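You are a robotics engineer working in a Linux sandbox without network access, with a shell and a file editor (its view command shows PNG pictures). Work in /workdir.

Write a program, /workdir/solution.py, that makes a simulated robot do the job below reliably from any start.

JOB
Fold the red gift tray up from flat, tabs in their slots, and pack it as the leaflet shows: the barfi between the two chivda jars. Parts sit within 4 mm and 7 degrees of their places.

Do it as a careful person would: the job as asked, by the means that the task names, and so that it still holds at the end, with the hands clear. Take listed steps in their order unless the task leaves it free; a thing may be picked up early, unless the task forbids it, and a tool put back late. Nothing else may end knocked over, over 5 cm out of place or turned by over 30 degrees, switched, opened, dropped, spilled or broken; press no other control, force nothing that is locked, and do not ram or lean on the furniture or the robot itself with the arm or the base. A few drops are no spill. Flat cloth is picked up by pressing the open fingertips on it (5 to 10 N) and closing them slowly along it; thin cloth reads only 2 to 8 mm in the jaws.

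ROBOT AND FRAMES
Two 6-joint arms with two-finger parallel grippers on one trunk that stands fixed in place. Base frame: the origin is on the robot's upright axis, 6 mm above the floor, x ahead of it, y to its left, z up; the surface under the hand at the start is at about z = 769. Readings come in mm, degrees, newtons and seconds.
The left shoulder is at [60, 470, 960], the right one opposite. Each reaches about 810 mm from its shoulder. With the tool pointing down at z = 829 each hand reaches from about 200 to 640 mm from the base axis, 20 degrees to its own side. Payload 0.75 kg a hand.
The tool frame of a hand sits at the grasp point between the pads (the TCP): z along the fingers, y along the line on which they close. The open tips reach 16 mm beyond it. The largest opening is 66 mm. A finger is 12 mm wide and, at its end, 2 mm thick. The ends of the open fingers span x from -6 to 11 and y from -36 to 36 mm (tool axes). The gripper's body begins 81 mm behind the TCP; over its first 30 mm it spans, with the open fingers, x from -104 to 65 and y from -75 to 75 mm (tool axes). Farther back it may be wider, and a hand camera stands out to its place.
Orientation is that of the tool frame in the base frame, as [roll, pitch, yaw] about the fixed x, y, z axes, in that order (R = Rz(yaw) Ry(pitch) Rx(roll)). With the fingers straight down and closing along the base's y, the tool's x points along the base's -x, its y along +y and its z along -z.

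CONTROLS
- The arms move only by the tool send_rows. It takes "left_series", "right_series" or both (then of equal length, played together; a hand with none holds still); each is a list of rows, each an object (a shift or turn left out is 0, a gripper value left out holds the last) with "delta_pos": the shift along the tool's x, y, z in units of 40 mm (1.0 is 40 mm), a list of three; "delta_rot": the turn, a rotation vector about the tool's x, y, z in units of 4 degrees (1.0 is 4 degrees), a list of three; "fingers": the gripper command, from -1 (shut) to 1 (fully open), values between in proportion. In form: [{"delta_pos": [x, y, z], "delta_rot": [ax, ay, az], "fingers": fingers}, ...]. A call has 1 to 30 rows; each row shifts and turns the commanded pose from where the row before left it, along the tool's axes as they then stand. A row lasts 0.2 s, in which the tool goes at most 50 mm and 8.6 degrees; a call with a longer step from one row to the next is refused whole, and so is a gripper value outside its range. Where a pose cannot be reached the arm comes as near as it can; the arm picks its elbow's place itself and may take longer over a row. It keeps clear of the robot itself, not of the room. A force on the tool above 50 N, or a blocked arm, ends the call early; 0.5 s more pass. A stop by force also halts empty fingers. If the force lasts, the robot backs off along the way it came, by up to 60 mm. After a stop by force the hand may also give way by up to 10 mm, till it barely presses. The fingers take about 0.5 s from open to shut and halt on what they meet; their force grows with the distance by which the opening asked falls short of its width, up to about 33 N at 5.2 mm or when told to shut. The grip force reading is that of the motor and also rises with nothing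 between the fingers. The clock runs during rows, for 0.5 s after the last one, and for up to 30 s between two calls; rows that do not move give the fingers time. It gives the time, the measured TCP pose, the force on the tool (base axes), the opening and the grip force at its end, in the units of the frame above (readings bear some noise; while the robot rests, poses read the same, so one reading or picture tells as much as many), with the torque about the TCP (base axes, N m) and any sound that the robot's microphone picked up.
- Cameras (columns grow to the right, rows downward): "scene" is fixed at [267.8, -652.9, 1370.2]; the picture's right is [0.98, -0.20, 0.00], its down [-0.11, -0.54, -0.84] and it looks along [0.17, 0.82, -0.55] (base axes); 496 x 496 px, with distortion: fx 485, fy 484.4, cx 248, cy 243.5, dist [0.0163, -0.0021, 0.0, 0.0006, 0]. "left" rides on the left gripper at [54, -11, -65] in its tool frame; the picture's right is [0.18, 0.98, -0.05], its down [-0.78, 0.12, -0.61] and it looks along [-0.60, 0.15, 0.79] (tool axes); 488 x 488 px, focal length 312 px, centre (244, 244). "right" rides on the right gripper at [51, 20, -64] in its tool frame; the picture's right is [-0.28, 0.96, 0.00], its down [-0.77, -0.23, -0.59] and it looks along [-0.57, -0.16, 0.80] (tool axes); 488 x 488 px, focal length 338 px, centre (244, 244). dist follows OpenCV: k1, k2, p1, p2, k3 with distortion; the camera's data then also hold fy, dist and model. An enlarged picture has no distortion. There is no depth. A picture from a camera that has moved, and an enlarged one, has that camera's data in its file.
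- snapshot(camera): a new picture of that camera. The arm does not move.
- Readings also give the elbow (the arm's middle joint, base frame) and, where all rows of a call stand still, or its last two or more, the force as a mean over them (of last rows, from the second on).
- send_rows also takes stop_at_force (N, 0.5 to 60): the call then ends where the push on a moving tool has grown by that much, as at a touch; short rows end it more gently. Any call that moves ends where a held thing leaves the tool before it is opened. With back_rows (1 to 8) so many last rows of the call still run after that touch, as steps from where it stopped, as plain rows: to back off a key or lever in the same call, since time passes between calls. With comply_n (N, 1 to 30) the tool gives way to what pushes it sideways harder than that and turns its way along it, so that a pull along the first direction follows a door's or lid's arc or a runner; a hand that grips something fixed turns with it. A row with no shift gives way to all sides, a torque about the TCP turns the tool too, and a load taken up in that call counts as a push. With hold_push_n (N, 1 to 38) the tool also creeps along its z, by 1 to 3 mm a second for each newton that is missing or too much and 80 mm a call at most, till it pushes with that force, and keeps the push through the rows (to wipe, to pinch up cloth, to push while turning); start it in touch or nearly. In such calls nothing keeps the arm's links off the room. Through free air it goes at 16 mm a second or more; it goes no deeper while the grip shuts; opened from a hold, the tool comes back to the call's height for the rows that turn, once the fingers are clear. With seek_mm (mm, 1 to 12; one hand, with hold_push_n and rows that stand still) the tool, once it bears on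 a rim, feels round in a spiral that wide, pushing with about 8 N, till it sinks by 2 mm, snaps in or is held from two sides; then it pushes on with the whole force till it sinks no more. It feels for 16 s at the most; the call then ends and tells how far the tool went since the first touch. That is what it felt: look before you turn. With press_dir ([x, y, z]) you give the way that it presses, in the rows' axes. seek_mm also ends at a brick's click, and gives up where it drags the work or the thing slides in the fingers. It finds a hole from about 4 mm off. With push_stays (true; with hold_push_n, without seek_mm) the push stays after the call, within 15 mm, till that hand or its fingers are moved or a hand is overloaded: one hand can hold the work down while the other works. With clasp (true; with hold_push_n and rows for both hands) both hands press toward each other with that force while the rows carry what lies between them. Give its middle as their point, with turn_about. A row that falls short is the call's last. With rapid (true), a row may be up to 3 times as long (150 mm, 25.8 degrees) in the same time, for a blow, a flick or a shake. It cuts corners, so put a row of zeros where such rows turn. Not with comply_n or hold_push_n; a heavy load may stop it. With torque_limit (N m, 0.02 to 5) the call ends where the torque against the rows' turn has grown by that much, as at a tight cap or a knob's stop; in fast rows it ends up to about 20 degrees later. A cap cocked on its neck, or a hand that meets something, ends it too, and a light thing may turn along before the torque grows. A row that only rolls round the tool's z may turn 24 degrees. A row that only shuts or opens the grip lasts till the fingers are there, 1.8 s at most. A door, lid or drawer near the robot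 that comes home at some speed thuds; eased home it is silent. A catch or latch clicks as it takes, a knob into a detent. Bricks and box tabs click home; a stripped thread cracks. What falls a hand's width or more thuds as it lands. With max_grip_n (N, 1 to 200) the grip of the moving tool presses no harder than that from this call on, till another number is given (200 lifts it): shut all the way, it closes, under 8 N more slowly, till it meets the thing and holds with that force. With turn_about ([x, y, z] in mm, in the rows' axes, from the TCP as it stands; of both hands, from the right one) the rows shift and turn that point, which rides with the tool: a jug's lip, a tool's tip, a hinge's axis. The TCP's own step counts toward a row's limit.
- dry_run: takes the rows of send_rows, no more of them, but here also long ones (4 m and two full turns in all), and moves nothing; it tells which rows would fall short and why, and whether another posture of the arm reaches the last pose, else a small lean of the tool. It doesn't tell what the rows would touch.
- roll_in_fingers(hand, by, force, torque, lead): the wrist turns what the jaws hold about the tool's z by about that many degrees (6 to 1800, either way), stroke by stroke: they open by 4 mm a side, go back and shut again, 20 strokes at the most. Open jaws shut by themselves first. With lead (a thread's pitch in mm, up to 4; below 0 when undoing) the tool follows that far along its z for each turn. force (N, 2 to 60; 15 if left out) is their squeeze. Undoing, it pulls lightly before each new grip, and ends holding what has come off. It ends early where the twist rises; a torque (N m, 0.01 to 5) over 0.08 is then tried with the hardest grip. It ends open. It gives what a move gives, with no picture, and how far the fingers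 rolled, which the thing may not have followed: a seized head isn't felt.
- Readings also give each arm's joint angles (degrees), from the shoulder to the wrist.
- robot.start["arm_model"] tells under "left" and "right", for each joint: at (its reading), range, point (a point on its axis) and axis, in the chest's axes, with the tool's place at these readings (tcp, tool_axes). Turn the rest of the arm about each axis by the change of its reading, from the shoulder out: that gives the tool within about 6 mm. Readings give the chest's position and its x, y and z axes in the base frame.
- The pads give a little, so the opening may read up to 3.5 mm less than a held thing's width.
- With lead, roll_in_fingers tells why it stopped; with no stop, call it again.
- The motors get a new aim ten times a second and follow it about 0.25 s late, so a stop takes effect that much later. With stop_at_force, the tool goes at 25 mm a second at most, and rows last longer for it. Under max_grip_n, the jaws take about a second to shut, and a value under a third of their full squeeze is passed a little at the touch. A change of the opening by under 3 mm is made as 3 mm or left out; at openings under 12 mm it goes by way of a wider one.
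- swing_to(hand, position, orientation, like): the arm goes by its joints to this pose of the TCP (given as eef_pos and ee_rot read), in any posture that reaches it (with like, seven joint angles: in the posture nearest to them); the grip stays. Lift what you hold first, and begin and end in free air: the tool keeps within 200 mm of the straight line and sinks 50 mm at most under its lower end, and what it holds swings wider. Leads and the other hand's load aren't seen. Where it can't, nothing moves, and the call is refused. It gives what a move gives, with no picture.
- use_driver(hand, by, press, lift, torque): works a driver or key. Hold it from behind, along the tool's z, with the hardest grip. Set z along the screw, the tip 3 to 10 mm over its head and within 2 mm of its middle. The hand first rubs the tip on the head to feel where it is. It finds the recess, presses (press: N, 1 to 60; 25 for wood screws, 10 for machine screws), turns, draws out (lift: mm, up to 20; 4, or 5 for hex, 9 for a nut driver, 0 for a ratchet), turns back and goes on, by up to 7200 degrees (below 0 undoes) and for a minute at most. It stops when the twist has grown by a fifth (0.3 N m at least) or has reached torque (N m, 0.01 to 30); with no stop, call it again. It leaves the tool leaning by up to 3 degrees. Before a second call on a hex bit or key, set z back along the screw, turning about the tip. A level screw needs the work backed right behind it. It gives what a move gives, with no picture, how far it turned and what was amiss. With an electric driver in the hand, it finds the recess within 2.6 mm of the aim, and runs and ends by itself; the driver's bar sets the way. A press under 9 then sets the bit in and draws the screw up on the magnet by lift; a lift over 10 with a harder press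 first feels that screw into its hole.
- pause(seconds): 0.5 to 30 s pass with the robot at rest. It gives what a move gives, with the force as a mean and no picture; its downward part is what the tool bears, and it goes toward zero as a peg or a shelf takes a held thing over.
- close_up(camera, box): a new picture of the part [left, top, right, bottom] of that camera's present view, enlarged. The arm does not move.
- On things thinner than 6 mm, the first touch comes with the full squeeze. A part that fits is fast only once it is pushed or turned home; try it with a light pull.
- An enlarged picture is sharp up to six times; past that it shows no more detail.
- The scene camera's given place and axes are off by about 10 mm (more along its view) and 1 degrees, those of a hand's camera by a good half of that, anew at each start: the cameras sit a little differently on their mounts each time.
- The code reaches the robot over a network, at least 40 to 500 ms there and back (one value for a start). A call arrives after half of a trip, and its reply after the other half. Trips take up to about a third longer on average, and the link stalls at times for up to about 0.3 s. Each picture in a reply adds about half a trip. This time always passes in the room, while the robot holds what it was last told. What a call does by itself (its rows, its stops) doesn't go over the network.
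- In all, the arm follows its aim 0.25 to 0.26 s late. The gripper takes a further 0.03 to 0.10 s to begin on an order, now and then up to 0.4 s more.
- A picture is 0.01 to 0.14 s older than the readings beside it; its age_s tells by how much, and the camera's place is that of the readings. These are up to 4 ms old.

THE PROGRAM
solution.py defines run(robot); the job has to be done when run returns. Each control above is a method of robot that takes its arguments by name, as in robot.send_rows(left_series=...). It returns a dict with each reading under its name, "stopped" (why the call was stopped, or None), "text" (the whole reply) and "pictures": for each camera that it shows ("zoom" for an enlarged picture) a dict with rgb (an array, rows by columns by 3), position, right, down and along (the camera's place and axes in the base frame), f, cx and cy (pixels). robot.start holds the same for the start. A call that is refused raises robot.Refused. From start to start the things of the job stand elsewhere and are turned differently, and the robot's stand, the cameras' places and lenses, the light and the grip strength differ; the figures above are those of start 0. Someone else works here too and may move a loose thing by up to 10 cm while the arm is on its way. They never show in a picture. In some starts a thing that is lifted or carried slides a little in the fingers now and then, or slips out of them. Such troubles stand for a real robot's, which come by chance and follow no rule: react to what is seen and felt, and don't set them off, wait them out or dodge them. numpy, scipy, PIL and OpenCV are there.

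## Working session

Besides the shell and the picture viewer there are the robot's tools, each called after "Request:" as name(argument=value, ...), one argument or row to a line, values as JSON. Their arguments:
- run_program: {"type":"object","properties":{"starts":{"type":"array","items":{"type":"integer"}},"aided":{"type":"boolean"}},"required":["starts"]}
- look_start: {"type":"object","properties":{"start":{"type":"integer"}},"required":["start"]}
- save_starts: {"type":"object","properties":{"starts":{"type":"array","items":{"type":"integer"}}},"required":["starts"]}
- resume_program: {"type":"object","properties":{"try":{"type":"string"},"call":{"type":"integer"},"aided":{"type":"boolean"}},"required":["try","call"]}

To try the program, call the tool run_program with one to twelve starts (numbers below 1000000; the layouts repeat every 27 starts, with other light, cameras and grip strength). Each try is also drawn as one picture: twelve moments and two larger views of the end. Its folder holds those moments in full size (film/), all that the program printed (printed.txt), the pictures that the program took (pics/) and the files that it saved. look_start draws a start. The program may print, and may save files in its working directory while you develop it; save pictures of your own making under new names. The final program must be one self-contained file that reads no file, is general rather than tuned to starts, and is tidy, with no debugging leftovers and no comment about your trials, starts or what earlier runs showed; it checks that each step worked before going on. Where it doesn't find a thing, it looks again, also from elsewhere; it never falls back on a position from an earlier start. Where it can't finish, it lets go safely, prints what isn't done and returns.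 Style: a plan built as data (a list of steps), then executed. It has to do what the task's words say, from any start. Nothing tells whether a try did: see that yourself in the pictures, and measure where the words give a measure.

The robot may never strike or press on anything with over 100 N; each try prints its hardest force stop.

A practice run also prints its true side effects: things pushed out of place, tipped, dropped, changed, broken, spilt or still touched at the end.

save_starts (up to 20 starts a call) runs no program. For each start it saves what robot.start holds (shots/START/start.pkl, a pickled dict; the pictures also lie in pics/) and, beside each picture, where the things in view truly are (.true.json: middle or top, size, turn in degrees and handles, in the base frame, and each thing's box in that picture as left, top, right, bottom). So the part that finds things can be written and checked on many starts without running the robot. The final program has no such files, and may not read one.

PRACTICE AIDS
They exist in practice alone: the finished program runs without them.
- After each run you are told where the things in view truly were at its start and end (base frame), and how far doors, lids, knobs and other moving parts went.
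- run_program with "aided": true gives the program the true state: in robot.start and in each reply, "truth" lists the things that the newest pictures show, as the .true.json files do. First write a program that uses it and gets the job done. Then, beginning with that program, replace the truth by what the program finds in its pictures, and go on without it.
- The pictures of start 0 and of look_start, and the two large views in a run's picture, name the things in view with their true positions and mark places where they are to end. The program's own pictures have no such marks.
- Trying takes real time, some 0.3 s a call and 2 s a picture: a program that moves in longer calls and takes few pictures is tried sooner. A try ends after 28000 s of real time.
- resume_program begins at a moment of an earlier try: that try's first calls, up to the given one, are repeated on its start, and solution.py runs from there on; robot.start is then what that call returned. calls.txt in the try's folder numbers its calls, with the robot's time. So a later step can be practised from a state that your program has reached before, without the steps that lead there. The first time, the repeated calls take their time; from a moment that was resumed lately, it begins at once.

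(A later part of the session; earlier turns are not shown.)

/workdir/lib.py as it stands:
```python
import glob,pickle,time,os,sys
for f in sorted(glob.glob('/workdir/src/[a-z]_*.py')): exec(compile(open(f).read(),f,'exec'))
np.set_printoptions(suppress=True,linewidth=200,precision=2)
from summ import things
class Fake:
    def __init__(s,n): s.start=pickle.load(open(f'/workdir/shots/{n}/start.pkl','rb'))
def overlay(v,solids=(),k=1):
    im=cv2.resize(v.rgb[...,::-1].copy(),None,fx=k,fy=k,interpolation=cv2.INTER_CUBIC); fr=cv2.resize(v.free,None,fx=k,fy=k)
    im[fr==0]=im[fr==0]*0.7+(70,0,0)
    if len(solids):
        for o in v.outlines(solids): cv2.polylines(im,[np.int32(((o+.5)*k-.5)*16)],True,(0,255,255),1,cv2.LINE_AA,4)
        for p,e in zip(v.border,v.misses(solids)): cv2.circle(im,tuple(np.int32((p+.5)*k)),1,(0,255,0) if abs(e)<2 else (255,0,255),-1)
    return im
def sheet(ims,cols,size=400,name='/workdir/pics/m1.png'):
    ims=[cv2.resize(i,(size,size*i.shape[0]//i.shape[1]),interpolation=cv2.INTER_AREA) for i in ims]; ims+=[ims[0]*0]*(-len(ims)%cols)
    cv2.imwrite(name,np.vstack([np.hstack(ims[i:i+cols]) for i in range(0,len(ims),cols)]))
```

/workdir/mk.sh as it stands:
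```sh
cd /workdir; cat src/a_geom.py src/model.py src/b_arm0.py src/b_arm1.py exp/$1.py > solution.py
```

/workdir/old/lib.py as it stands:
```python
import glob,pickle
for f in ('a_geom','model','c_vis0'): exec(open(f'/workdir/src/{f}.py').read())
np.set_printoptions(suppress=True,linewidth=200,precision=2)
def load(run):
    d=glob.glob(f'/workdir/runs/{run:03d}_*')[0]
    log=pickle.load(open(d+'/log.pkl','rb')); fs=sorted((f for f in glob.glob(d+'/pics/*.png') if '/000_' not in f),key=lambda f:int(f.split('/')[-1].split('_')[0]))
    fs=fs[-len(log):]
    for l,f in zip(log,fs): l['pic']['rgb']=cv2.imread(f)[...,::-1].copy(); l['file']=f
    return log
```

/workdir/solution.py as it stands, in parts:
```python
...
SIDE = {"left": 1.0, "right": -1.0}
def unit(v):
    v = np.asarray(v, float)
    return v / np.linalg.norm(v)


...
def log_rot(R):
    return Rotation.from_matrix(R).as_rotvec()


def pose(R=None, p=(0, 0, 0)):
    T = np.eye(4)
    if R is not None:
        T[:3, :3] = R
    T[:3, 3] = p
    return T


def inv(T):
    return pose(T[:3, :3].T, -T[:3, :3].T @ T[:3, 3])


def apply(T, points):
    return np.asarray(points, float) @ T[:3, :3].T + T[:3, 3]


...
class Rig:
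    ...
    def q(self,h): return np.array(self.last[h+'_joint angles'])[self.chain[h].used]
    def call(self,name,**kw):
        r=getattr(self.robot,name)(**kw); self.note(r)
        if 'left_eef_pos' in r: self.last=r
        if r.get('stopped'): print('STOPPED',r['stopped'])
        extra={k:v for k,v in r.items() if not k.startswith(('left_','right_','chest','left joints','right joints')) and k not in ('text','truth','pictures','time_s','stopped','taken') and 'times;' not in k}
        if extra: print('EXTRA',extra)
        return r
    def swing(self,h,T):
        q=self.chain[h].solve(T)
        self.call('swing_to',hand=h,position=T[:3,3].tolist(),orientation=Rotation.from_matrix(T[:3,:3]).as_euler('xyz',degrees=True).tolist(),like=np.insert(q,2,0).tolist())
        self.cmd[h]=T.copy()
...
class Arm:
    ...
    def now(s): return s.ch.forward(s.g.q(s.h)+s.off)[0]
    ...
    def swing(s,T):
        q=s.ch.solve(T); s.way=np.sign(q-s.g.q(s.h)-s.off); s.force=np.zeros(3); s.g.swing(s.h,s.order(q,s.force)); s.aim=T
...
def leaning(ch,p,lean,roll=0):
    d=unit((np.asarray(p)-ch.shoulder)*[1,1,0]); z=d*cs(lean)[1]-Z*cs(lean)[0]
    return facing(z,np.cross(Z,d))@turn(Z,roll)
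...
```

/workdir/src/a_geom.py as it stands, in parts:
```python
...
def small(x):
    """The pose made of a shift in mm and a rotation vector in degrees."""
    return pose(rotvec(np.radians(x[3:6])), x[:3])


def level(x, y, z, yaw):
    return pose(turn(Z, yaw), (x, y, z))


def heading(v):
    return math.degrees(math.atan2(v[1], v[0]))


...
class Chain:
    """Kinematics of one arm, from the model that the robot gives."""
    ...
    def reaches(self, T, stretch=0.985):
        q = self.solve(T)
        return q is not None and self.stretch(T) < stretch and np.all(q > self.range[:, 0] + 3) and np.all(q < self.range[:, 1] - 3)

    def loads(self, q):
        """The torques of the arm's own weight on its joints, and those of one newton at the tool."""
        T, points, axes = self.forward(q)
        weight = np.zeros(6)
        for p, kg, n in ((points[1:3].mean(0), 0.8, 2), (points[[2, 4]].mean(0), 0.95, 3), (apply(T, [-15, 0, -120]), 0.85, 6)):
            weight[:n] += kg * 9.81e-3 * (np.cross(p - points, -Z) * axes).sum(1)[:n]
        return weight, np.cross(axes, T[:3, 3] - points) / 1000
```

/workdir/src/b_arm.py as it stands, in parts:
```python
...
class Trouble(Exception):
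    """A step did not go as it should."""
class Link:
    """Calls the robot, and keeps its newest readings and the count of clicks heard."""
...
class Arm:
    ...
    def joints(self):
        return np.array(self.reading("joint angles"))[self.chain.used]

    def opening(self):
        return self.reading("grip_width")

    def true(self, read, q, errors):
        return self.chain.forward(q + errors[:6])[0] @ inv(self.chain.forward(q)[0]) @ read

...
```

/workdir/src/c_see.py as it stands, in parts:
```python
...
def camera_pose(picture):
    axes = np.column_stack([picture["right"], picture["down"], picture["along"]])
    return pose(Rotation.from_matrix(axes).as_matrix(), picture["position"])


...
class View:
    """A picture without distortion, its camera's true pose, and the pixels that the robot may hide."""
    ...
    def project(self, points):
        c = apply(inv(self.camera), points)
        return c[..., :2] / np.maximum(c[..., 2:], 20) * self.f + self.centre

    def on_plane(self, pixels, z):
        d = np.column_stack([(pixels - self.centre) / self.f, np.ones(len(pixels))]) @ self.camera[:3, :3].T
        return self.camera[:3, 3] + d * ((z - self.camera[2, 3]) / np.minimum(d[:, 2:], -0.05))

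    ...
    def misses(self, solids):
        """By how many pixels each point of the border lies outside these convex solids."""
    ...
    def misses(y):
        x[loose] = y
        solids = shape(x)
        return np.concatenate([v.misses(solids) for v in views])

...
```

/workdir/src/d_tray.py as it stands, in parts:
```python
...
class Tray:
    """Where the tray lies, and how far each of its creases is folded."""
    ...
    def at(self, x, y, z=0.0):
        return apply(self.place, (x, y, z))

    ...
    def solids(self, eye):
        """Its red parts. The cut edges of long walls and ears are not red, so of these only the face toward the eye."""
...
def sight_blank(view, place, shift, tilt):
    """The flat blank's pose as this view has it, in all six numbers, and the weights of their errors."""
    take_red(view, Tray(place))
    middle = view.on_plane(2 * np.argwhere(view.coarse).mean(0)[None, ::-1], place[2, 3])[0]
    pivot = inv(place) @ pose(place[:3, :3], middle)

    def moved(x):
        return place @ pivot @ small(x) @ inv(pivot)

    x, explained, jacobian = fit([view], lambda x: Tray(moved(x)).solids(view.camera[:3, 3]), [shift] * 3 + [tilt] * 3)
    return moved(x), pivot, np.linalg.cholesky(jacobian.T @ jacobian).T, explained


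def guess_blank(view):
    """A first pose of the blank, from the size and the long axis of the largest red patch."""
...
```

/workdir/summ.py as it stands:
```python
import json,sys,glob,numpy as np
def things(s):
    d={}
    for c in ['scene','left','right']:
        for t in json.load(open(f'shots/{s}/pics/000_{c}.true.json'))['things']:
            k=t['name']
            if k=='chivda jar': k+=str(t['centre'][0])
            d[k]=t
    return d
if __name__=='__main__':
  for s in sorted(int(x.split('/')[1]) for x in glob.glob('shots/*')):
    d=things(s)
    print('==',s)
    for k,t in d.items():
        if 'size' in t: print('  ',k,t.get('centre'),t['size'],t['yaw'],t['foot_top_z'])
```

View /workdir/pics/m1.png

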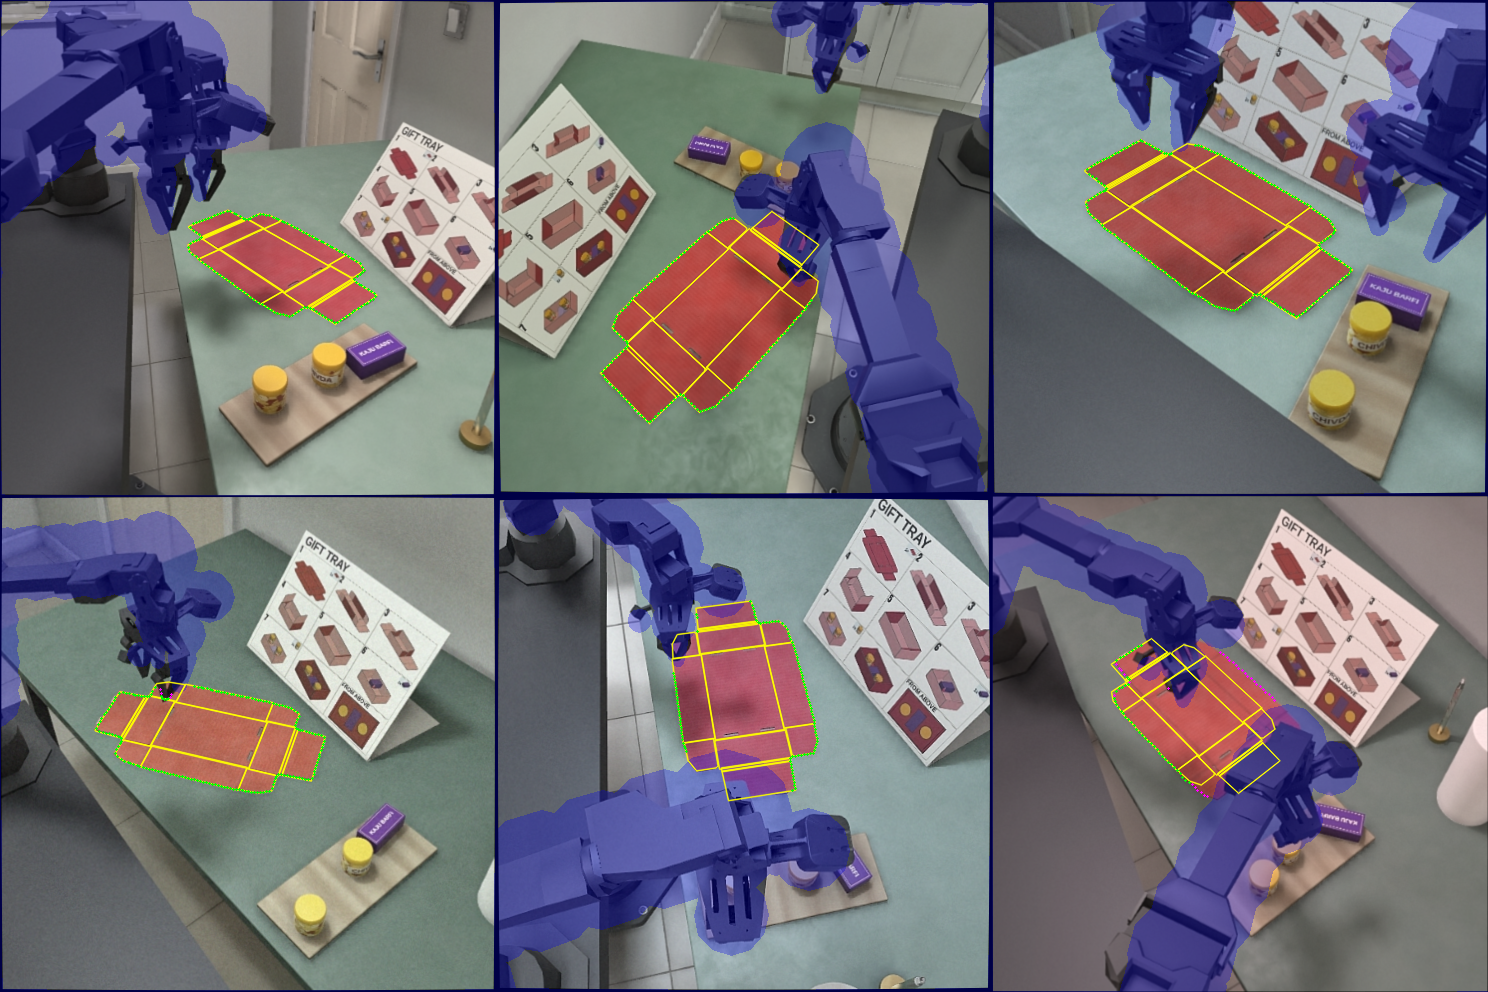

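```bash
cd /workdir && python3 - <<'E'
s=open('src/d_tray.py').read()
s=s.replace("""    return moved(x), pivot, np.linalg.cholesky(jacobian.T @ jacobian).T, explained
""","""    spread = 4 * np.linalg.inv(jacobian.T @ jacobian) + np.diag([0.3, 0.3, 0.4, 0.08, 0.08, 0.08]) ** 2
    return moved(x), pivot, np.linalg.cholesky(np.linalg.inv(spread)).T, explained
""")
open('src/d_tray.py','w').write(s)
E
cat > src/e_cell.py <<'E'


# ---------------------------------------------------------------- the workplace

ERROR_DOUBT = np.array([1, 1, 1.5, 3, 3, 3, 4, 4, 4, 0.4, 0.4, 0.4])  # joints, then the hand camera's shift and turn
# Views of the blank for calibration: where along it, and the tool's lean, roll and lean aside.
CALIBRATION = {
    "left": [(60, 0, 0, 0), (60, 15, 80, 0), (90, 25, 160, 0), (-110, 45, 160, 10), (-20, 15, -160, -20), (20, 20, -80, 20),
             (130, -25, -60, -15), (-90, 0, 0, 0)],
    "right": [(-130, 10, 0, 0), (-150, 35, 60, -20), (-150, 60, 150, 0), (-150, 35, -60, 20), (-170, 0, 10, 0)]}


class Cell:
    """What is known of the workplace: the arms, the tray, and how the cameras truly sit."""

    def __init__(self, robot):
        self.link = Link(robot)
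        self.left, self.right = (Arm(self.link, hand) for hand in SIDE)
        self.scene_picture = robot.start["pictures"]["scene"]
        self.scene_fix = np.eye(4)
        self.tray = None

    @property
    def table(self):
        return self.tray.place[2, 3]

    def balls(self):
        return [np.concatenate(part) for part in zip(*(arm.balls(arm.now(), arm.opening()) for arm in (self.left, self.right)))]

    def scene_view(self, around=None):
        """A new picture of the scene camera, enlarged around these points if any are given."""
        if around is None:
            picture = self.link.call("snapshot", camera="scene")["pictures"]["scene"]
        else:
            pixels = self.old_scene_view().project(around)
            size = self.scene_picture["rgb"].shape[0] - 1
            half = min(size / 2, max(40, np.ptp(pixels, axis=0).max() / 2 + 15))
            middle = np.clip((pixels.min(0) + pixels.max(0)) / 2, half, size - half)
            picture = self.link.call("close_up", camera="scene", box=np.r_[middle - half, middle + half].round().tolist())["pictures"]["zoom"]
        return View(picture, self.scene_fix @ camera_pose(picture), self.balls())

    def old_scene_view(self):
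        return View(self.scene_picture, self.scene_fix @ camera_pose(self.scene_picture), self.balls())

    def hand_view(self, arm):
        picture = self.link.call("snapshot", camera=arm.hand)["pictures"][arm.hand]
        read = camera_pose(picture) @ inv(arm.given_mount)
        view = View(picture, arm.true(read, arm.joints(), arm.errors) @ arm.mount(), self.balls())
        view.read, view.joints = read, arm.joints()
        return view

    def park(self, arm):
        """Put an arm where it hides least of the table from the scene camera."""
        eye, side = np.array(self.scene_picture["position"]), SIDE[arm.hand]
        sights = np.array([unit((x, y, 770) - eye) for x in range(220, 740, 40) for y in range(-380, 620, 40)])

        def hidden(T):
            centres, radii = arm.balls(T, OPEN)
            off = np.linalg.norm(np.cross(sights[:, None], centres - eye), axis=2) - radii
            return np.count_nonzero(off.min(1) < 20) + np.linalg.norm(T[:3, 3] - (250, 350 * side, 1020)) / 50

        spots = [np.array([x, y * side, 1020.0]) for x in (120, 200, 280) for y in (170, 280, 400, 520, 620)]
        poses = [pose(arm.leaning(p, 0), p) for p in spots]
        arm.swing(min((T for T in poses if arm.chain.reaches(T)), key=hidden))


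def viewpoint(arm, R, target, distance):
    """The tool pose with axes R from which the hand camera has the target just above the fingers."""
    mount = arm.mount()
    return pose(R, target - R @ apply(mount, distance * unit((0, -0.15, 1))))


def find_blank(cell):
    for arm in (cell.right, cell.left):
        cell.park(arm)
    cell.scene_fix = np.eye(4)
    guess = guess_blank(cell.scene_view())
    seen, _, _, explained = sight_blank(cell.scene_view(np.vstack(Tray(guess).solids(Z))), guess, 20, 2)
    if explained < 0.75:
        raise Trouble("the flat tray was not made out")
    cell.blank_in_scene = seen
    cell.tray = Tray(level(*seen[:3, 3], heading(seen[:3, 0])))


def calibrate(cell, arm):
    """Find the offsets of an arm's joints and camera from views of the blank. The left arm also fixes where that lies."""
    sightings, first, x = [], cell.tray.place, np.zeros(16)
    doubt = np.r_[ERROR_DOUBT, (15, 15, 15, 1) if arm is cell.left else (1, 1, 1, 0.1)]

    def residuals(x):
        result = [x / doubt]
        for view, seen, pivot, weights in sightings:
            camera = arm.true(view.read, view.joints, x) @ arm.given_mount @ small(x[6:12])
            D = inv(seen @ pivot) @ view.camera @ inv(camera) @ first @ level(*x[12:]) @ pivot
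            result.append(weights @ np.r_[D[:3, 3], np.degrees(log_rot(D[:3, :3]))])
        return np.concatenate(result)

    for along, lean, roll, aside in CALIBRATION[arm.hand]:
        target = cell.tray.at(along, 0)
        poses = (viewpoint(arm, arm.leaning(target, lean + more, roll, aside), target, 290) for more in range(0, 45, 5))
        T = next((T for T in poses if arm.chain.reaches(T, 0.96) and T[2, 3] > cell.table + 110), None)
        if T is None:
            continue
        arm.swing(T)
        view = cell.hand_view(arm)
        seen, pivot, weights, explained = sight_blank(view, cell.tray.place, 20, 4)
        if explained > 0.75:
            sightings.append((view, seen, pivot, weights))
            x = least_squares(residuals, x, x_scale=doubt, loss="soft_l1", f_scale=3).x
            arm.errors = x[:12]
            if arm is cell.left:
                cell.tray = Tray(first @ level(*x[12:]))
    cell.scene_fix = cell.tray.place @ inv(cell.blank_in_scene)
    cell.park(arm)
    cell.residual = np.sqrt(np.mean(residuals(x)[16:] ** 2)), len(sightings)
E
cat > src/dev.py <<'E'


# ---- development harness
import pickle
np.set_printoptions(suppress=True,linewidth=200,precision=2)
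LOG=[]; TRUTH={}; CELL=[]
def _note(r):
    if 'truth' in r and any(t['name']=='chivda jar' for t in r['truth']): TRUTH['jars']={'all':[t for t in r['truth'] if t['name']=='chivda jar']}
    for t in r.get('truth',[]): TRUTH[t['name'].replace('gift tray ','')]=t
_call=Link.call
def _logged(s,control,**kw):
    r=_call(s,control,**kw); _note(r); s.n=getattr(s,'n',0)+1
    if r.get('stopped'): print('  STOPPED',r['stopped'])
    if r.get('heard'): print('  HEARD',r['heard'])
    if control in('snapshot','close_up'):
        p=list(r['pictures'].values())[0]
        LOG.append(dict(n=s.n,cam=kw['camera'],pic={k:v for k,v in p.items() if k!='rgb'},last={k:v for k,v in s.last.items() if k not in('pictures','text','truth')},truth=dict(TRUTH),state=state(CELL[0]) if CELL else None))
    return r
Link.call=_logged
def state(c):
    d={k:v for k,v in c.__dict__.items() if k not in('link','left','right','scene_picture','tray')}
    d['tray']=c.tray and (c.tray.place,c.tray.angles)
    for a in (c.left,c.right): d[a.hand]={k:v for k,v in a.__dict__.items() if k not in('link','chain')}; d[a.hand]['chain']=dict(a.chain.__dict__)
    return pickle.dumps(d)
def finish():
    pickle.dump(LOG,open('log.pkl','wb')); print(' '*2500)
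E
cat > exp/e1.py <<'E'
def run(robot):
    c=Cell(robot); CELL.append(c)
    try:
        find_blank(c); print(c.tray.place[:3,3])
        for a in (c.left,c.right):
            calibrate(c,a); print(a.hand,a.errors,c.residual,c.tray.place[:3,3],heading(c.tray.place[:3,0])-180); print(a.lag.T)
        t=TRUTH['leaflet']; c.scene_view(apply(level(*t['centre'],t['yaw']),[(60,-110,-130),(190,-110,-130),(60,-40,-40),(190,-40,-40)]))
        for p in [TRUTH['barfi pack']['centre']]+[t['centre'] for t in TRUTH['jars']['all']][:1]:
            p=np.array(p); c.right.swing(viewpoint(c.right,c.right.leaning(p,0),p,200)); c.hand_view(c.right)
        c.park(c.right); c.scene_view([TRUTH['barfi pack']['centre']]+[t['centre'] for t in TRUTH['jars']['all']])
    except Exception as e:
        import traceback; print(traceback.format_exc())
    finish()
E
echo 'cd /workdir; cat src/[a-z]_*.py src/dev.py exp/$1.py > solution.py' > mk.sh; sh mk.sh e1
```

```text
(no output)
```

Request:
run_program(
  starts=[0,7,19,23],
  aided=true,
)

```text
start 0: the program ran to its end; ended at 47 s after 37 calls; force stops 0; side effects: none; picture: runs/029_start0/film.png
truly, at the start (base frame, mm): gift tray middle [483.0, 211.0, 771.0], turned -60.0 degrees; barfi pack middle [573.0, -141.0, 796.0], turned 17.0 degrees; chivda jar middle [385.0, -188.0, 805.0], turned 149.0 degrees; chivda jar middle [486.0, -158.0, 805.0], turned -61.0 degrees; gift tray front wall middle [396.0, 161.0, 771.0], turned to 0.0 degrees (shut 90.0, open 0.0); gift tray right front ear middle [465.0, 44.0, 771.0], turned to 0.0 degrees (shut 90.0, open 0.0); gift tray left front ear middle [329.0, 280.0, 771.0], turned to 0.0 degrees (shut 90.0, open 0.0); gift tray right outer wall middle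 [553.0, 90.0, 771.0], turned to 0.0 degrees (shut 90.0, open 0.0); gift tray left outer wall middle [413.0, 332.0, 771.0], turned to 0.0 degrees (shut 90.0, open 0.0); gift tray right wall top middle [570.0, 59.0, 771.0], turned to 0.0 degrees (shut 90.0, open 0.0); gift tray left wall top middle [396.0, 363.0, 771.0], turned to 0.0 degrees (shut 90.0, open 0.0); gift tray right inner wall middle [587.0, 29.0, 771.0], turned to 0.0 degrees (shut 90.0, open 0.0); gift tray back wall middle [570.0, 261.0, 771.0], turned to 0.0 degrees (shut 90.0, open 0.0); gift tray left inner wall middle [379.0, 392.0, 771.0], turned to 0.0 degrees (shut 90.0, open 0.0); snack board middle [477.0, -167.0, 774.0], turned -65.0 degrees; gift tray right back ear middle [637.0, 142.0, 771.0], turned to 0.0 degrees (shut 90.0, open 0.0)
truly, at the end (base frame, mm): gift tray middle [483.0, 211.0, 771.0], turned -60.0 degrees; barfi pack middle [573.0, -141.0, 796.0], turned 17.0 degrees; chivda jar middle [385.0, -188.0, 805.0], turned 149.0 degrees; chivda jar middle [486.0, -158.0, 805.0], turned -61.0 degrees; gift tray left inner wall middle [379.0, 392.0, 771.0], turned to 0.0 degrees (shut 90.0, open 0.0); gift tray left wall top middle [396.0, 363.0, 771.0], turned to 0.0 degrees (shut 90.0, open 0.0); gift tray left front ear middle [329.0, 280.0, 771.0], turned to 0.0 degrees (shut 90.0, open 0.0); gift tray left outer wall middle [413.0, 332.0, 771.0], turned to 0.0 degrees (shut 90.0, open 0.0); gift tray left back ear middle [502.0, 378.0, 771.0], turned to 0.0 degrees (shut 90.0, open 0.0); gift tray front wall middle [396.0, 161.0, 771.0], turned to 0.0 degrees (shut 90.0, open 0.0); gift tray back wall middle [570.0, 261.0, 771.0], turned to 0.0 degrees (shut 90.0, open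 0.0)
truly, parts that move: gift tray front wall turns from 90 (shut) to 0 (open) degrees: 0 at the start, 0 to 0 on the way, 0 at the end; gift tray right front ear turns from 90 (shut) to 0 (open) degrees: 0 at the start, 0 to 0 on the way, 0 at the end; gift tray left front ear turns from 90 (shut) to 0 (open) degrees: 0 at the start, 0 to 0 on the way, 0 at the end; gift tray right outer wall turns from 90 (shut) to 0 (open) degrees: 0 at the start, 0 to 0 on the way, 0 at the end; gift tray left outer wall turns from 90 (shut) to 0 (open) degrees: 0 at the start, 0 to 0 on the way, 0 at the end; gift tray right wall top turns from 90 (shut) to 0 (open) degrees: 0 at the start, 0 to 0 on the way, 0 at the end; gift tray left wall top turns from 90 (shut) to 0 (open) degrees: 0 at the start, 0 to 0 on the way, 0 at the end; gift tray right inner wall turns from 90 (shut) to 0 (open) degrees: 0 at the start, 0 to 0 on the way, 0 at the end

start 7: the program ran to its end; ended at 52 s after 31 calls; force stops 0; side effects: none; picture: runs/029_start7/film.png
truly, at the start (base frame, mm): gift tray middle [423.0, 322.0, 777.0], turned -89.0 degrees; barfi pack middle [606.0, -58.0, 802.0], turned 19.0 degrees; chivda jar middle [440.0, 0.0, 811.0], turned 123.0 degrees; chivda jar middle [505.0, -27.0, 811.0], turned 100.0 degrees; gift tray right front ear middle [327.0, 184.0, 777.0], turned to 0.0 degrees (shut 90.0, open 0.0); gift tray right outer wall middle [426.0, 182.0, 777.0], turned to 0.0 degrees (shut 90.0, open 0.0); gift tray right wall top middle [427.0, 147.0, 777.0], turned to 0.0 degrees (shut 90.0, open 0.0); gift tray front wall middle [322.0, 320.0, 777.0], turned to 0.0 degrees (shut 90.0, open 0.0); gift tray right inner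 wall middle [428.0, 113.0, 777.0], turned to 0.0 degrees (shut 90.0, open 0.0); gift tray right back ear middle [525.0, 188.0, 777.0], turned to 0.0 degrees (shut 90.0, open 0.0); gift tray back wall middle [524.0, 324.0, 777.0], turned to 0.0 degrees (shut 90.0, open 0.0); gift tray left front ear middle [321.0, 456.0, 777.0], turned to 0.0 degrees (shut 90.0, open 0.0); gift tray left outer wall middle [420.0, 462.0, 777.0], turned to 0.0 degrees (shut 90.0, open 0.0); snack board middle [518.0, -19.0, 781.0], turned -98.0 degrees; gift tray left wall top middle [419.0, 497.0, 777.0], turned to 0.0 degrees (shut 90.0, open 0.0); gift tray left back ear middle [519.0, 460.0, 777.0], turned to 0.0 degrees (shut 90.0, open 0.0)
truly, at the end (base frame, mm): gift tray middle [423.0, 322.0, 777.0], turned -89.0 degrees; barfi pack middle [606.0, -58.0, 802.0], turned 19.0 degrees; chivda jar middle [440.0, 0.0, 811.0], turned 123.0 degrees; chivda jar middle [505.0, -27.0, 811.0], turned 100.0 degrees; gift tray right front ear middle [327.0, 184.0, 777.0], turned to 0.0 degrees (shut 90.0, open 0.0); gift tray front wall middle [322.0, 320.0, 777.0], turned to 0.0 degrees (shut 90.0, open 0.0); gift tray right outer wall middle [426.0, 182.0, 777.0], turned to 0.0 degrees (shut 90.0, open 0.0); gift tray right wall top middle [427.0, 147.0, 777.0], turned to 0.0 degrees (shut 90.0, open 0.0); gift tray right inner wall middle [428.0, 113.0, 777.0], turned to 0.0 degrees (shut 90.0, open 0.0); gift tray left front ear middle [321.0, 456.0, 777.0], turned to 0.0 degrees (shut 90.0, open 0.0)
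truly, parts that move: gift tray right front ear turns from 90 (shut) to 0 (open) degrees: 0 at the start, 0 to 0 on the way, 0 at the end; gift tray right outer wall turns from 90 (shut) to 0 (open) degrees: 0 at the start, 0 to 0 on the way, 0 at the end; gift tray right wall top turns from 90 (shut) to 0 (open) degrees: 0 at the start, 0 to 0 on the way, 0 at the end; gift tray front wall turns from 90 (shut) to 0 (open) degrees: 0 at the start, 0 to 0 on the way, 0 at the end; gift tray right inner wall turns from 90 (shut) to 0 (open) degrees: 0 at the start, 0 to 0 on the way, 0 at the end; gift tray right back ear turns from 90 (shut) to 0 (open) degrees: 0 at the start, 0 to 0 on the way, 0 at the end; gift tray back wall turns from 90 (shut) to 0 (open) degrees: 0 at the start, 0 to 0 on the way, 0 at the end; gift tray left front ear turns from 90 (shut) to 0 (open) degrees: 0 at the start, 0 to 0 on the way, 0 at the end

start 19: the program ran to its end; ended at 56 s after 30 calls; force stops 0; side effects: none; picture: runs/029_start19/film.png
truly, at the start (base frame, mm): gift tray middle [464.0, 315.0, 800.0], turned -53.0 degrees; barfi pack middle [575.0, -93.0, 825.0], turned 11.0 degrees; chivda jar middle [353.0, -160.0, 834.0], turned 167.0 degrees; chivda jar middle [492.0, -120.0, 834.0], turned 1.0 degrees; gift tray front wall middle [384.0, 254.0, 800.0], turned to 0.0 degrees (shut 90.0, open 0.0); gift tray left front ear middle [303.0, 363.0, 800.0], turned to 0.0 degrees (shut 90.0, open 0.0); gift tray right front ear middle [468.0, 147.0, 800.0], turned to 0.0 degrees (shut 90.0, open 0.0); gift tray left outer wall middle [379.0, 427.0, 800.0], turned to 0.0 degrees (shut 90.0, open 0.0); gift tray right outer wall middle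 [549.0, 204.0, 800.0], turned to 0.0 degrees (shut 90.0, open 0.0); gift tray left wall top middle [358.0, 454.0, 800.0], turned to 0.0 degrees (shut 90.0, open 0.0); gift tray right wall top middle [570.0, 176.0, 800.0], turned to 0.0 degrees (shut 90.0, open 0.0); gift tray left inner wall middle [337.0, 482.0, 800.0], turned to 0.0 degrees (shut 90.0, open 0.0); gift tray right inner wall middle [591.0, 149.0, 800.0], turned to 0.0 degrees (shut 90.0, open 0.0); gift tray back wall middle [544.0, 377.0, 800.0], turned to 0.0 degrees (shut 90.0, open 0.0)
truly, at the end (base frame, mm): gift tray middle [464.0, 315.0, 800.0], turned -53.0 degrees; barfi pack middle [575.0, -93.0, 825.0], turned 11.0 degrees; chivda jar middle [353.0, -160.0, 834.0], turned 167.0 degrees; chivda jar middle [492.0, -120.0, 834.0], turned 1.0 degrees; gift tray left front ear middle [303.0, 363.0, 800.0], turned to 0.0 degrees (shut 90.0, open 0.0); gift tray left wall top middle [358.0, 454.0, 800.0], turned to 0.0 degrees (shut 90.0, open 0.0); gift tray left inner wall middle [337.0, 482.0, 800.0], turned to 0.0 degrees (shut 90.0, open 0.0); gift tray left outer wall middle [379.0, 427.0, 800.0], turned to 0.0 degrees (shut 90.0, open 0.0); gift tray front wall middle [384.0, 254.0, 800.0], turned to 0.0 degrees (shut 90.0, open 0.0); gift tray left back ear middle [460.0, 484.0, 800.0], turned to 0.0 degrees (shut 90.0, open 0.0); gift tray back wall middle [544.0, 377.0, 800.0], turned to 0.0 degrees (shut 90.0, open 0.0); gift tray right front ear middle [468.0, 147.0, 800.0], turned to 0.0 degrees (shut 90.0, open 0.0); gift tray right outer wall middle [549.0, 204.0, 800.0], turned to 0.0 degrees (shut 90.0, open 0.0); gift tray right wall top middle [570.0, 176.0, 800.0], turned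 to 0.0 degrees (shut 90.0, open 0.0); gift tray right back ear middle [626.0, 268.0, 800.0], turned to 0.0 degrees (shut 90.0, open 0.0)
truly, parts that move: gift tray front wall turns from 90 (shut) to 0 (open) degrees: 0 at the start, 0 to 0 on the way, 0 at the end; gift tray left front ear turns from 90 (shut) to 0 (open) degrees: 0 at the start, 0 to 0 on the way, 0 at the end; gift tray right front ear turns from 90 (shut) to 0 (open) degrees: 0 at the start, 0 to 0 on the way, 0 at the end; gift tray left outer wall turns from 90 (shut) to 0 (open) degrees: 0 at the start, 0 to 0 on the way, 0 at the end; gift tray right outer wall turns from 90 (shut) to 0 (open) degrees: 0 at the start, 0 to 0 on the way, 0 at the end; gift tray left wall top turns from 90 (shut) to 0 (open) degrees: 0 at the start, 0 to 0 on the way, 0 at the end; gift tray right wall top turns from 90 (shut) to 0 (open) degrees: 0 at the start, 0 to 0 on the way, 0 at the end; gift tray left inner wall turns from 90 (shut) to 0 (open) degrees: 0 at the start, 0 to 0 on the way, 0 at the end

start 23: the program ran to its end; ended at 53 s after 35 calls; force stops 0; side effects: none; picture: runs/029_start23/film.png
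truly, at the start (base frame, mm): gift tray middle [421.0, 216.0, 733.0], turned -71.0 degrees; barfi pack middle [550.0, -121.0, 758.0], turned 143.0 degrees; chivda jar middle [377.0, -173.0, 768.0], turned 86.0 degrees; chivda jar middle [439.0, -134.0, 768.0], turned 51.0 degrees; snack board middle [448.0, -150.0, 737.0], turned -74.0 degrees; gift tray right front ear middle [371.0, 55.0, 733.0], turned to 0.0 degrees (shut 90.0, open 0.0); gift tray front wall middle [326.0, 183.0, 733.0], turned to 0.0 degrees (shut 90.0, open 0.0); gift tray right outer wall middle [466.0, 83.0, 733.0], turned to 0.0 degrees (shut 90.0, open 0.0); gift tray right wall top middle [477.0, 50.0, 733.0], turned to 0.0 degrees (shut 90.0, open 0.0); gift tray right inner wall middle [488.0, 18.0, 733.0], turned to 0.0 degrees (shut 90.0, open 0.0); gift tray left front ear middle [283.0, 313.0, 733.0], turned to 0.0 degrees (shut 90.0, open 0.0); gift tray right back ear middle [559.0, 119.0, 733.0], turned to 0.0 degrees (shut 90.0, open 0.0); gift tray back wall middle [516.0, 248.0, 733.0], turned to 0.0 degrees (shut 90.0, open 0.0); gift tray left outer wall middle [376.0, 348.0, 733.0], turned to 0.0 degrees (shut 90.0, open 0.0); gift tray left wall top middle [365.0, 381.0, 733.0], turned to 0.0 degrees (shut 90.0, open 0.0); gift tray left back ear middle [471.0, 376.0, 733.0], turned to 0.0 degrees (shut 90.0, open 0.0)
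truly, at the end (base frame, mm): gift tray middle [421.0, 216.0, 733.0], turned -71.0 degrees; barfi pack middle [550.0, -121.0, 758.0], turned 143.0 degrees; chivda jar middle [377.0, -173.0, 768.0], turned 86.0 degrees; chivda jar middle [439.0, -134.0, 768.0], turned 51.0 degrees; gift tray left front ear middle [283.0, 313.0, 733.0], turned to 0.0 degrees (shut 90.0, open 0.0); gift tray left inner wall middle [354.0, 414.0, 733.0], turned to 0.0 degrees (shut 90.0, open 0.0); gift tray left wall top middle [365.0, 381.0, 733.0], turned to 0.0 degrees (shut 90.0, open 0.0); gift tray left outer wall middle [376.0, 348.0, 733.0], turned to 0.0 degrees (shut 90.0, open 0.0); gift tray front wall middle [326.0, 183.0, 733.0], turned to 0.0 degrees (shut 90.0, open 0.0); gift tray left back ear middle [471.0, 376.0, 733.0], turned to 0.0 degrees (shut 90.0, open 0.0)
truly, parts that move: gift tray right front ear turns from 90 (shut) to 0 (open) degrees: 0 at the start, 0 to 0 on the way, 0 at the end; gift tray front wall turns from 90 (shut) to 0 (open) degrees: 0 at the start, 0 to 0 on the way, 0 at the end; gift tray right outer wall turns from 90 (shut) to 0 (open) degrees: 0 at the start, 0 to 0 on the way, 0 at the end; gift tray right wall top turns from 90 (shut) to 0 (open) degrees: 0 at the start, 0 to 0 on the way, 0 at the end; gift tray right inner wall turns from 90 (shut) to 0 (open) degrees: 0 at the start, 0 to 0 on the way, 0 at the end; gift tray left front ear turns from 90 (shut) to 0 (open) degrees: 0 at the start, 0 to 0 on the way, 0 at the end; gift tray right back ear turns from 90 (shut) to 0 (open) degrees: 0 at the start, 0 to 0 on the way, 0 at the end; gift tray back wall turns from 90 (shut) to 0 (open) degrees: 0 at the start, 0 to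 0 on the way, 0 at the end
```

```bash
cd /workdir; for d in $(ls -d runs/* | tail -4); do echo $d; sed 's/  */ /g' $d/printed.txt; done
```

```text
runs/029_start0
[497.98 216. 746.9 ]
left [-0. 0.03 -0.1 0.96 1.78 -1.3 -2.47 -6.22 -5.9 0.15 -0.38 -0.22] (np.float64(0.5441677916694744), 8) [476.54 208.06 768.22] -60.238230842861924
[[ 0. 0.14 0.15 1.14 0.25 4.06]
 [ 0.05 0.06 0. 0. -0.03 0.2 ]
 [ 0.23 0.29 0.6 -0.05 0.26 0.25]
 [ 0. 0.07 0. -0.02 0.03 -0. ]]
right [ 0.89 -0.95 1.38 -1.64 -0.64 0.29 -3.23 -6.12 -0.65 -0.2 0.32 0.28] (np.float64(0.9920261673849257), 4) [476.54 208.06 768.22] -60.238230842861924
[[ 0. 0.15 0.13 2.09 0.35 -0.89]
 [ 0.11 -0.01 0. 0.05 0.02 0.05]
 [ 0.36 0.23 0.47 -0.09 0.18 0.44]
 [ 0. 0.07 -0. 0.06 -0.03 0.31]]
 
runs/029_start19
[432.37 319.37 777.22]
left [ -0.28 0.04 0.01 -0.66 0.51 -1.24 0.33 0.23 -10.1 0.02 -0.34 -0.2 ] (np.float64(0.5458932921883384), 8) [463.37 319.19 798.33] -52.086191541631365
[[ 0. 0.15 0.16 -0.18 0.56 1.06]
 [-0.03 0.03 0.01 0.19 -0.06 -0.21]
 [ 0.29 0.23 0.66 0.48 0.19 0.62]
 [ 0. 0.09 0.01 -0.16 0.07 0.03]]
right [ 0.99 0.56 -0.74 -1.67 -0.85 -3.88 -2.31 5.36 6.97 0.43 0.02 -0.07] (np.float64(1.8582116970322349), 4) [463.37 319.19 798.33] -52.086191541631365
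[[ 0. 0.15 0.17 1. 0.05 -6.34]
 [ 0.16 -0.01 0. -0.03 0.03 -0.25]
 [ 0.27 0.23 0.62 -0.09 0.2 0.21]
 [ 0. 0.07 0. -0.03 0.09 0.7 ]]
Traceback (most recent call last):
 File "solution.py", line 708, in run
 t=TRUTH['leaflet']; c.scene_view(apply(level(*t['centre'],t['yaw']),[(60,-110,-130),(190,-110,-130),(60,-40,-40),(190,-40,-40)]))
 ~~~~~^^^^^^^^^^^
KeyError: 'leaflet'

 
runs/029_start23
[417.23 217.35 750.27]
left [ 0.71 0.03 0.09 -0.45 -2.14 -1.05 -5.5 1.95 -2.33 -0.16 0.27 0.28] (np.float64(0.53397249641453), 8) [425.08 212.66 730.63] -71.71134001016578
[[ 0. 0.14 0.15 1.57 0.98 1.46]
 [ 0.02 0.04 0.03 -0.1 -0.11 -0.01]
 [ 0.26 0.25 0.49 -0.14 0.11 0.45]
 [ 0. 0.06 0.02 0.03 -0.07 -0.08]]
right [-1.39 0.13 -0.22 1.2 1.94 -2.1 3.36 -1.6 -4.37 -0.04 0.07 -0.03] (np.float64(0.3368143396054803), 3) [425.08 212.66 730.63] -71.71134001016578
[[ 0. 0.15 0.16 1.36 0.39 4.63]
 [ 0.15 -0.01 0. 0.02 -0. -0.06]
 [ 0.36 0.25 0.6 0.04 0.27 0.52]
 [ 0. 0.08 0. -0.01 0.22 0.02]]
 
runs/029_start7
[405.84 333.13 764.14]
left [ 0.63 0.08 0.05 -4.03 -0.65 4.28 -4.73 -7.09 -9.17 0.12 -0.12 -0.14] (np.float64(0.9149059743477596), 8) [426.09 328.49 774.71] -88.03465254771206
[[ 0. 0.14 0.13 1.68 0.4 2.22]
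 [ 0.04 0.12 -0.02 -0.05 0.01 0.1 ]
 [ 0.27 0.17 0.57 -0.1 0.08 0.45]
 [ 0. 0.08 -0.02 0.14 0.21 0.15]]
right [-1.04 1.1 -1.33 1.71 1.64 -0.07 1.56 0.74 -2.16 0.12 0.06 0.02] (np.float64(1.1288421927886216), 4) [426.09 328.49 774.71] -88.03465254771206
[[ 0. 0.15 0.2 0.85 0.12 -1.75]
 [-0.04 -0.01 0. 0.37 -0.13 -0.08]
 [ 0.17 0.25 0.63 -0.39 0.06 0.39]
 [ 0. 0.08 -0. -0.18 0.13 0.49]]
Traceback (most recent call last):
 File "solution.py", line 710, in run
 p=np.array(p); c.right.swing(viewpoint(c.right,c.right.leaning(p,0),p,200)); c.hand_view(c.right)
 ~~~~~~~~~~~~~^^^^^^^^^^^^^^^^^^^^^^^^^^^^^^^^^^^^^^^^^^^^^^^
 File "solution.py", line 265, in swing
 q = self._solve(T)
 File "solution.py", line 252, in _solve
 raise Trouble(f"the {self.hand} hand does not reach there")
<run_path>.Trouble: the right hand does not reach there

 
```

```bash
cd /workdir && cat >> lib.py <<'E'
class Obj: pass
def load(run,start=None):
    d=glob.glob(f'/workdir/runs/{run:03d}_start{"*" if start is None else start}')[0]
    log=pickle.load(open(d+'/log.pkl','rb')); fs=sorted((f for f in glob.glob(d+'/pics/*.png') if '/000_' not in f),key=lambda f:int(f.split('/')[-1].split('_')[0]))
    for l,f in zip(log,fs[-len(log):]): l['file']=f
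    return log
def cell_of(l,st=None):
    d=pickle.loads((st or l)['state']); c=Cell.__new__(Cell); c.link=Obj(); c.link.last=l['last']
    for h in SIDE:
        a=Arm.__new__(Arm); a.__dict__.update(d.pop(h)); ch=Chain.__new__(Chain); ch.__dict__.update(a.chain); a.chain=ch; a.link=c.link; setattr(c,h,a)
    c.__dict__.update(d); c.tray=c.tray and Tray(*c.tray); return c
def view_of(l,c=None):
    c=c or cell_of(l); c.link.last=l['last']; p=dict(l['pic'],rgb=cv2.imread(l['file'])[...,::-1].copy())
    if l['cam']=='scene': return View(p,c.scene_fix@camera_pose(p),c.balls())
    c.link.call=lambda *a,**k:{'pictures':{l['cam']:p}}
    return c.hand_view(getattr(c,l['cam']))
E
cat > t2.py <<'E'
from lib import *
ims=[]; mp=np.full((3*290,3*500,3),255,np.uint8); allp=[]
for s in (0,7,19,23):
    log=load(29,s); c=cell_of(log[-1])
    for i,l in enumerate(log[1:14]):
        if i and l['cam']=='scene': break
        v=view_of(l,c); P,_,_,ex=sight_blank(v,c.tray.place,20,4); so=Tray(P).solids(v.camera[:3,3]); e=v.misses(so)
        if s in(7,19) and i in (0,1,3,7,9,11): ims.append(overlay(v,so))
        v.camera=inv(P)@v.camera; q=v.on_plane(v.border,3); allp.append(np.c_[q[:,:2],e,e*np.linalg.norm(q-v.camera[:3,3],axis=1)/v.f,v.camera[:2,3]-q[:,:2]])
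        print(s,l['cam'],'%.2f %.2f'%(ex,np.median(abs(e))),end=' | ')
    print()
A=np.vstack(allp); A[:,4:6]*=np.sign(A[:,:2]); A[:,:2]=abs(A[:,:2]); A=A[abs(A[:,2])<3]
for n,(x0,x1,y0,y1),k in (('wall',(0,100,125,140),5),('ear top',(110,140,120,135),5),('cham',(148,166,112,130),5),('ear end',(165,175,80,110),4),('side',(180,235,58,70),5),('tip',(235,245,0,20),4),('tab',(235,246,27,46),4),('tip2',(235,245,52,61),4)):
    B=A[(A[:,0]>x0)&(A[:,0]<x1)&(A[:,1]>y0)&(A[:,1]<y1)]
    print(n,*['%s n%d px%.2f mm%.2f'%(t,m.sum(),np.median(B[m,2]),np.median(B[m,3])) for t,m in(('facing',B[:,k]>0),('away',B[:,k]<0))])
sheet(ims,4,400)
E
python3 t2.py
```

```text
0 scene 0.94 0.19 | 0 left 0.98 0.12 | 0 left 0.98 0.15 | 0 left 0.99 0.09 | 0 left 0.99 0.10 | 0 left 0.99 0.16 | 0 left 0.99 0.11 | 0 left 0.98 0.08 | 0 left 0.88 0.10 | 0 right 0.86 0.14 | 0 right 0.94 0.13 | 0 right 0.98 0.22 | 0 right 0.98 0.46 | 
7 scene 0.99 0.17 | 7 left 0.96 0.12 | 7 left 0.99 0.09 | 7 left 0.98 0.08 | 7 left 0.97 0.10 | 7 left 0.97 0.11 | 7 left 0.87 0.10 | 7 left 0.98 0.13 | 7 left 0.98 0.15 | 7 right 0.98 0.27 | 7 right 0.86 0.11 | 7 right 0.98 0.14 | 7 right 0.98 0.25 | 
19 scene 0.99 0.16 | 19 left 0.98 0.15 | 19 left 0.99 0.11 | 19 left 0.99 0.12 | 19 left 0.98 0.11 | 19 left 0.99 0.08 | 19 left 0.99 0.14 | 19 left 0.95 0.10 | 19 left 0.98 0.10 | 19 right 0.85 0.12 | 19 right 0.98 0.19 | 19 right 0.89 0.19 | 19 right 0.95 0.44 | 
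23 scene 0.99 0.16 | 23 left 0.98 0.09 | 23 left 0.99 0.08 | 23 left 0.99 0.10 | 23 left 0.93 0.10 | 23 left 0.99 0.11 | 23 left 0.98 0.08 | 23 left 0.98 0.09 | 23 left 0.98 0.09 | 23 right 0.98 0.26 | 23 right 0.97 0.15 | 23 right 0.97 0.21 | 
wall facing n969 px0.02 mm0.01 away n2856 px0.01 mm0.01
ear top facing n274 px0.25 mm0.18 away n761 px0.05 mm0.05
cham facing n200 px0.39 mm0.28 away n471 px0.07 mm0.07
ear end facing n364 px0.11 mm0.09 away n641 px-0.00 mm-0.00
side facing n648 px-0.47 mm-0.37 away n1068 px-0.09 mm-0.09
tip facing n112 px-0.28 mm-0.23 away n412 px-0.15 mm-0.16
tab facing n91 px-0.57 mm-0.46 away n408 px0.20 mm0.21
tip2 facing n42 px-0.43 mm-0.38 away n186 px-0.17 mm-0.20
```

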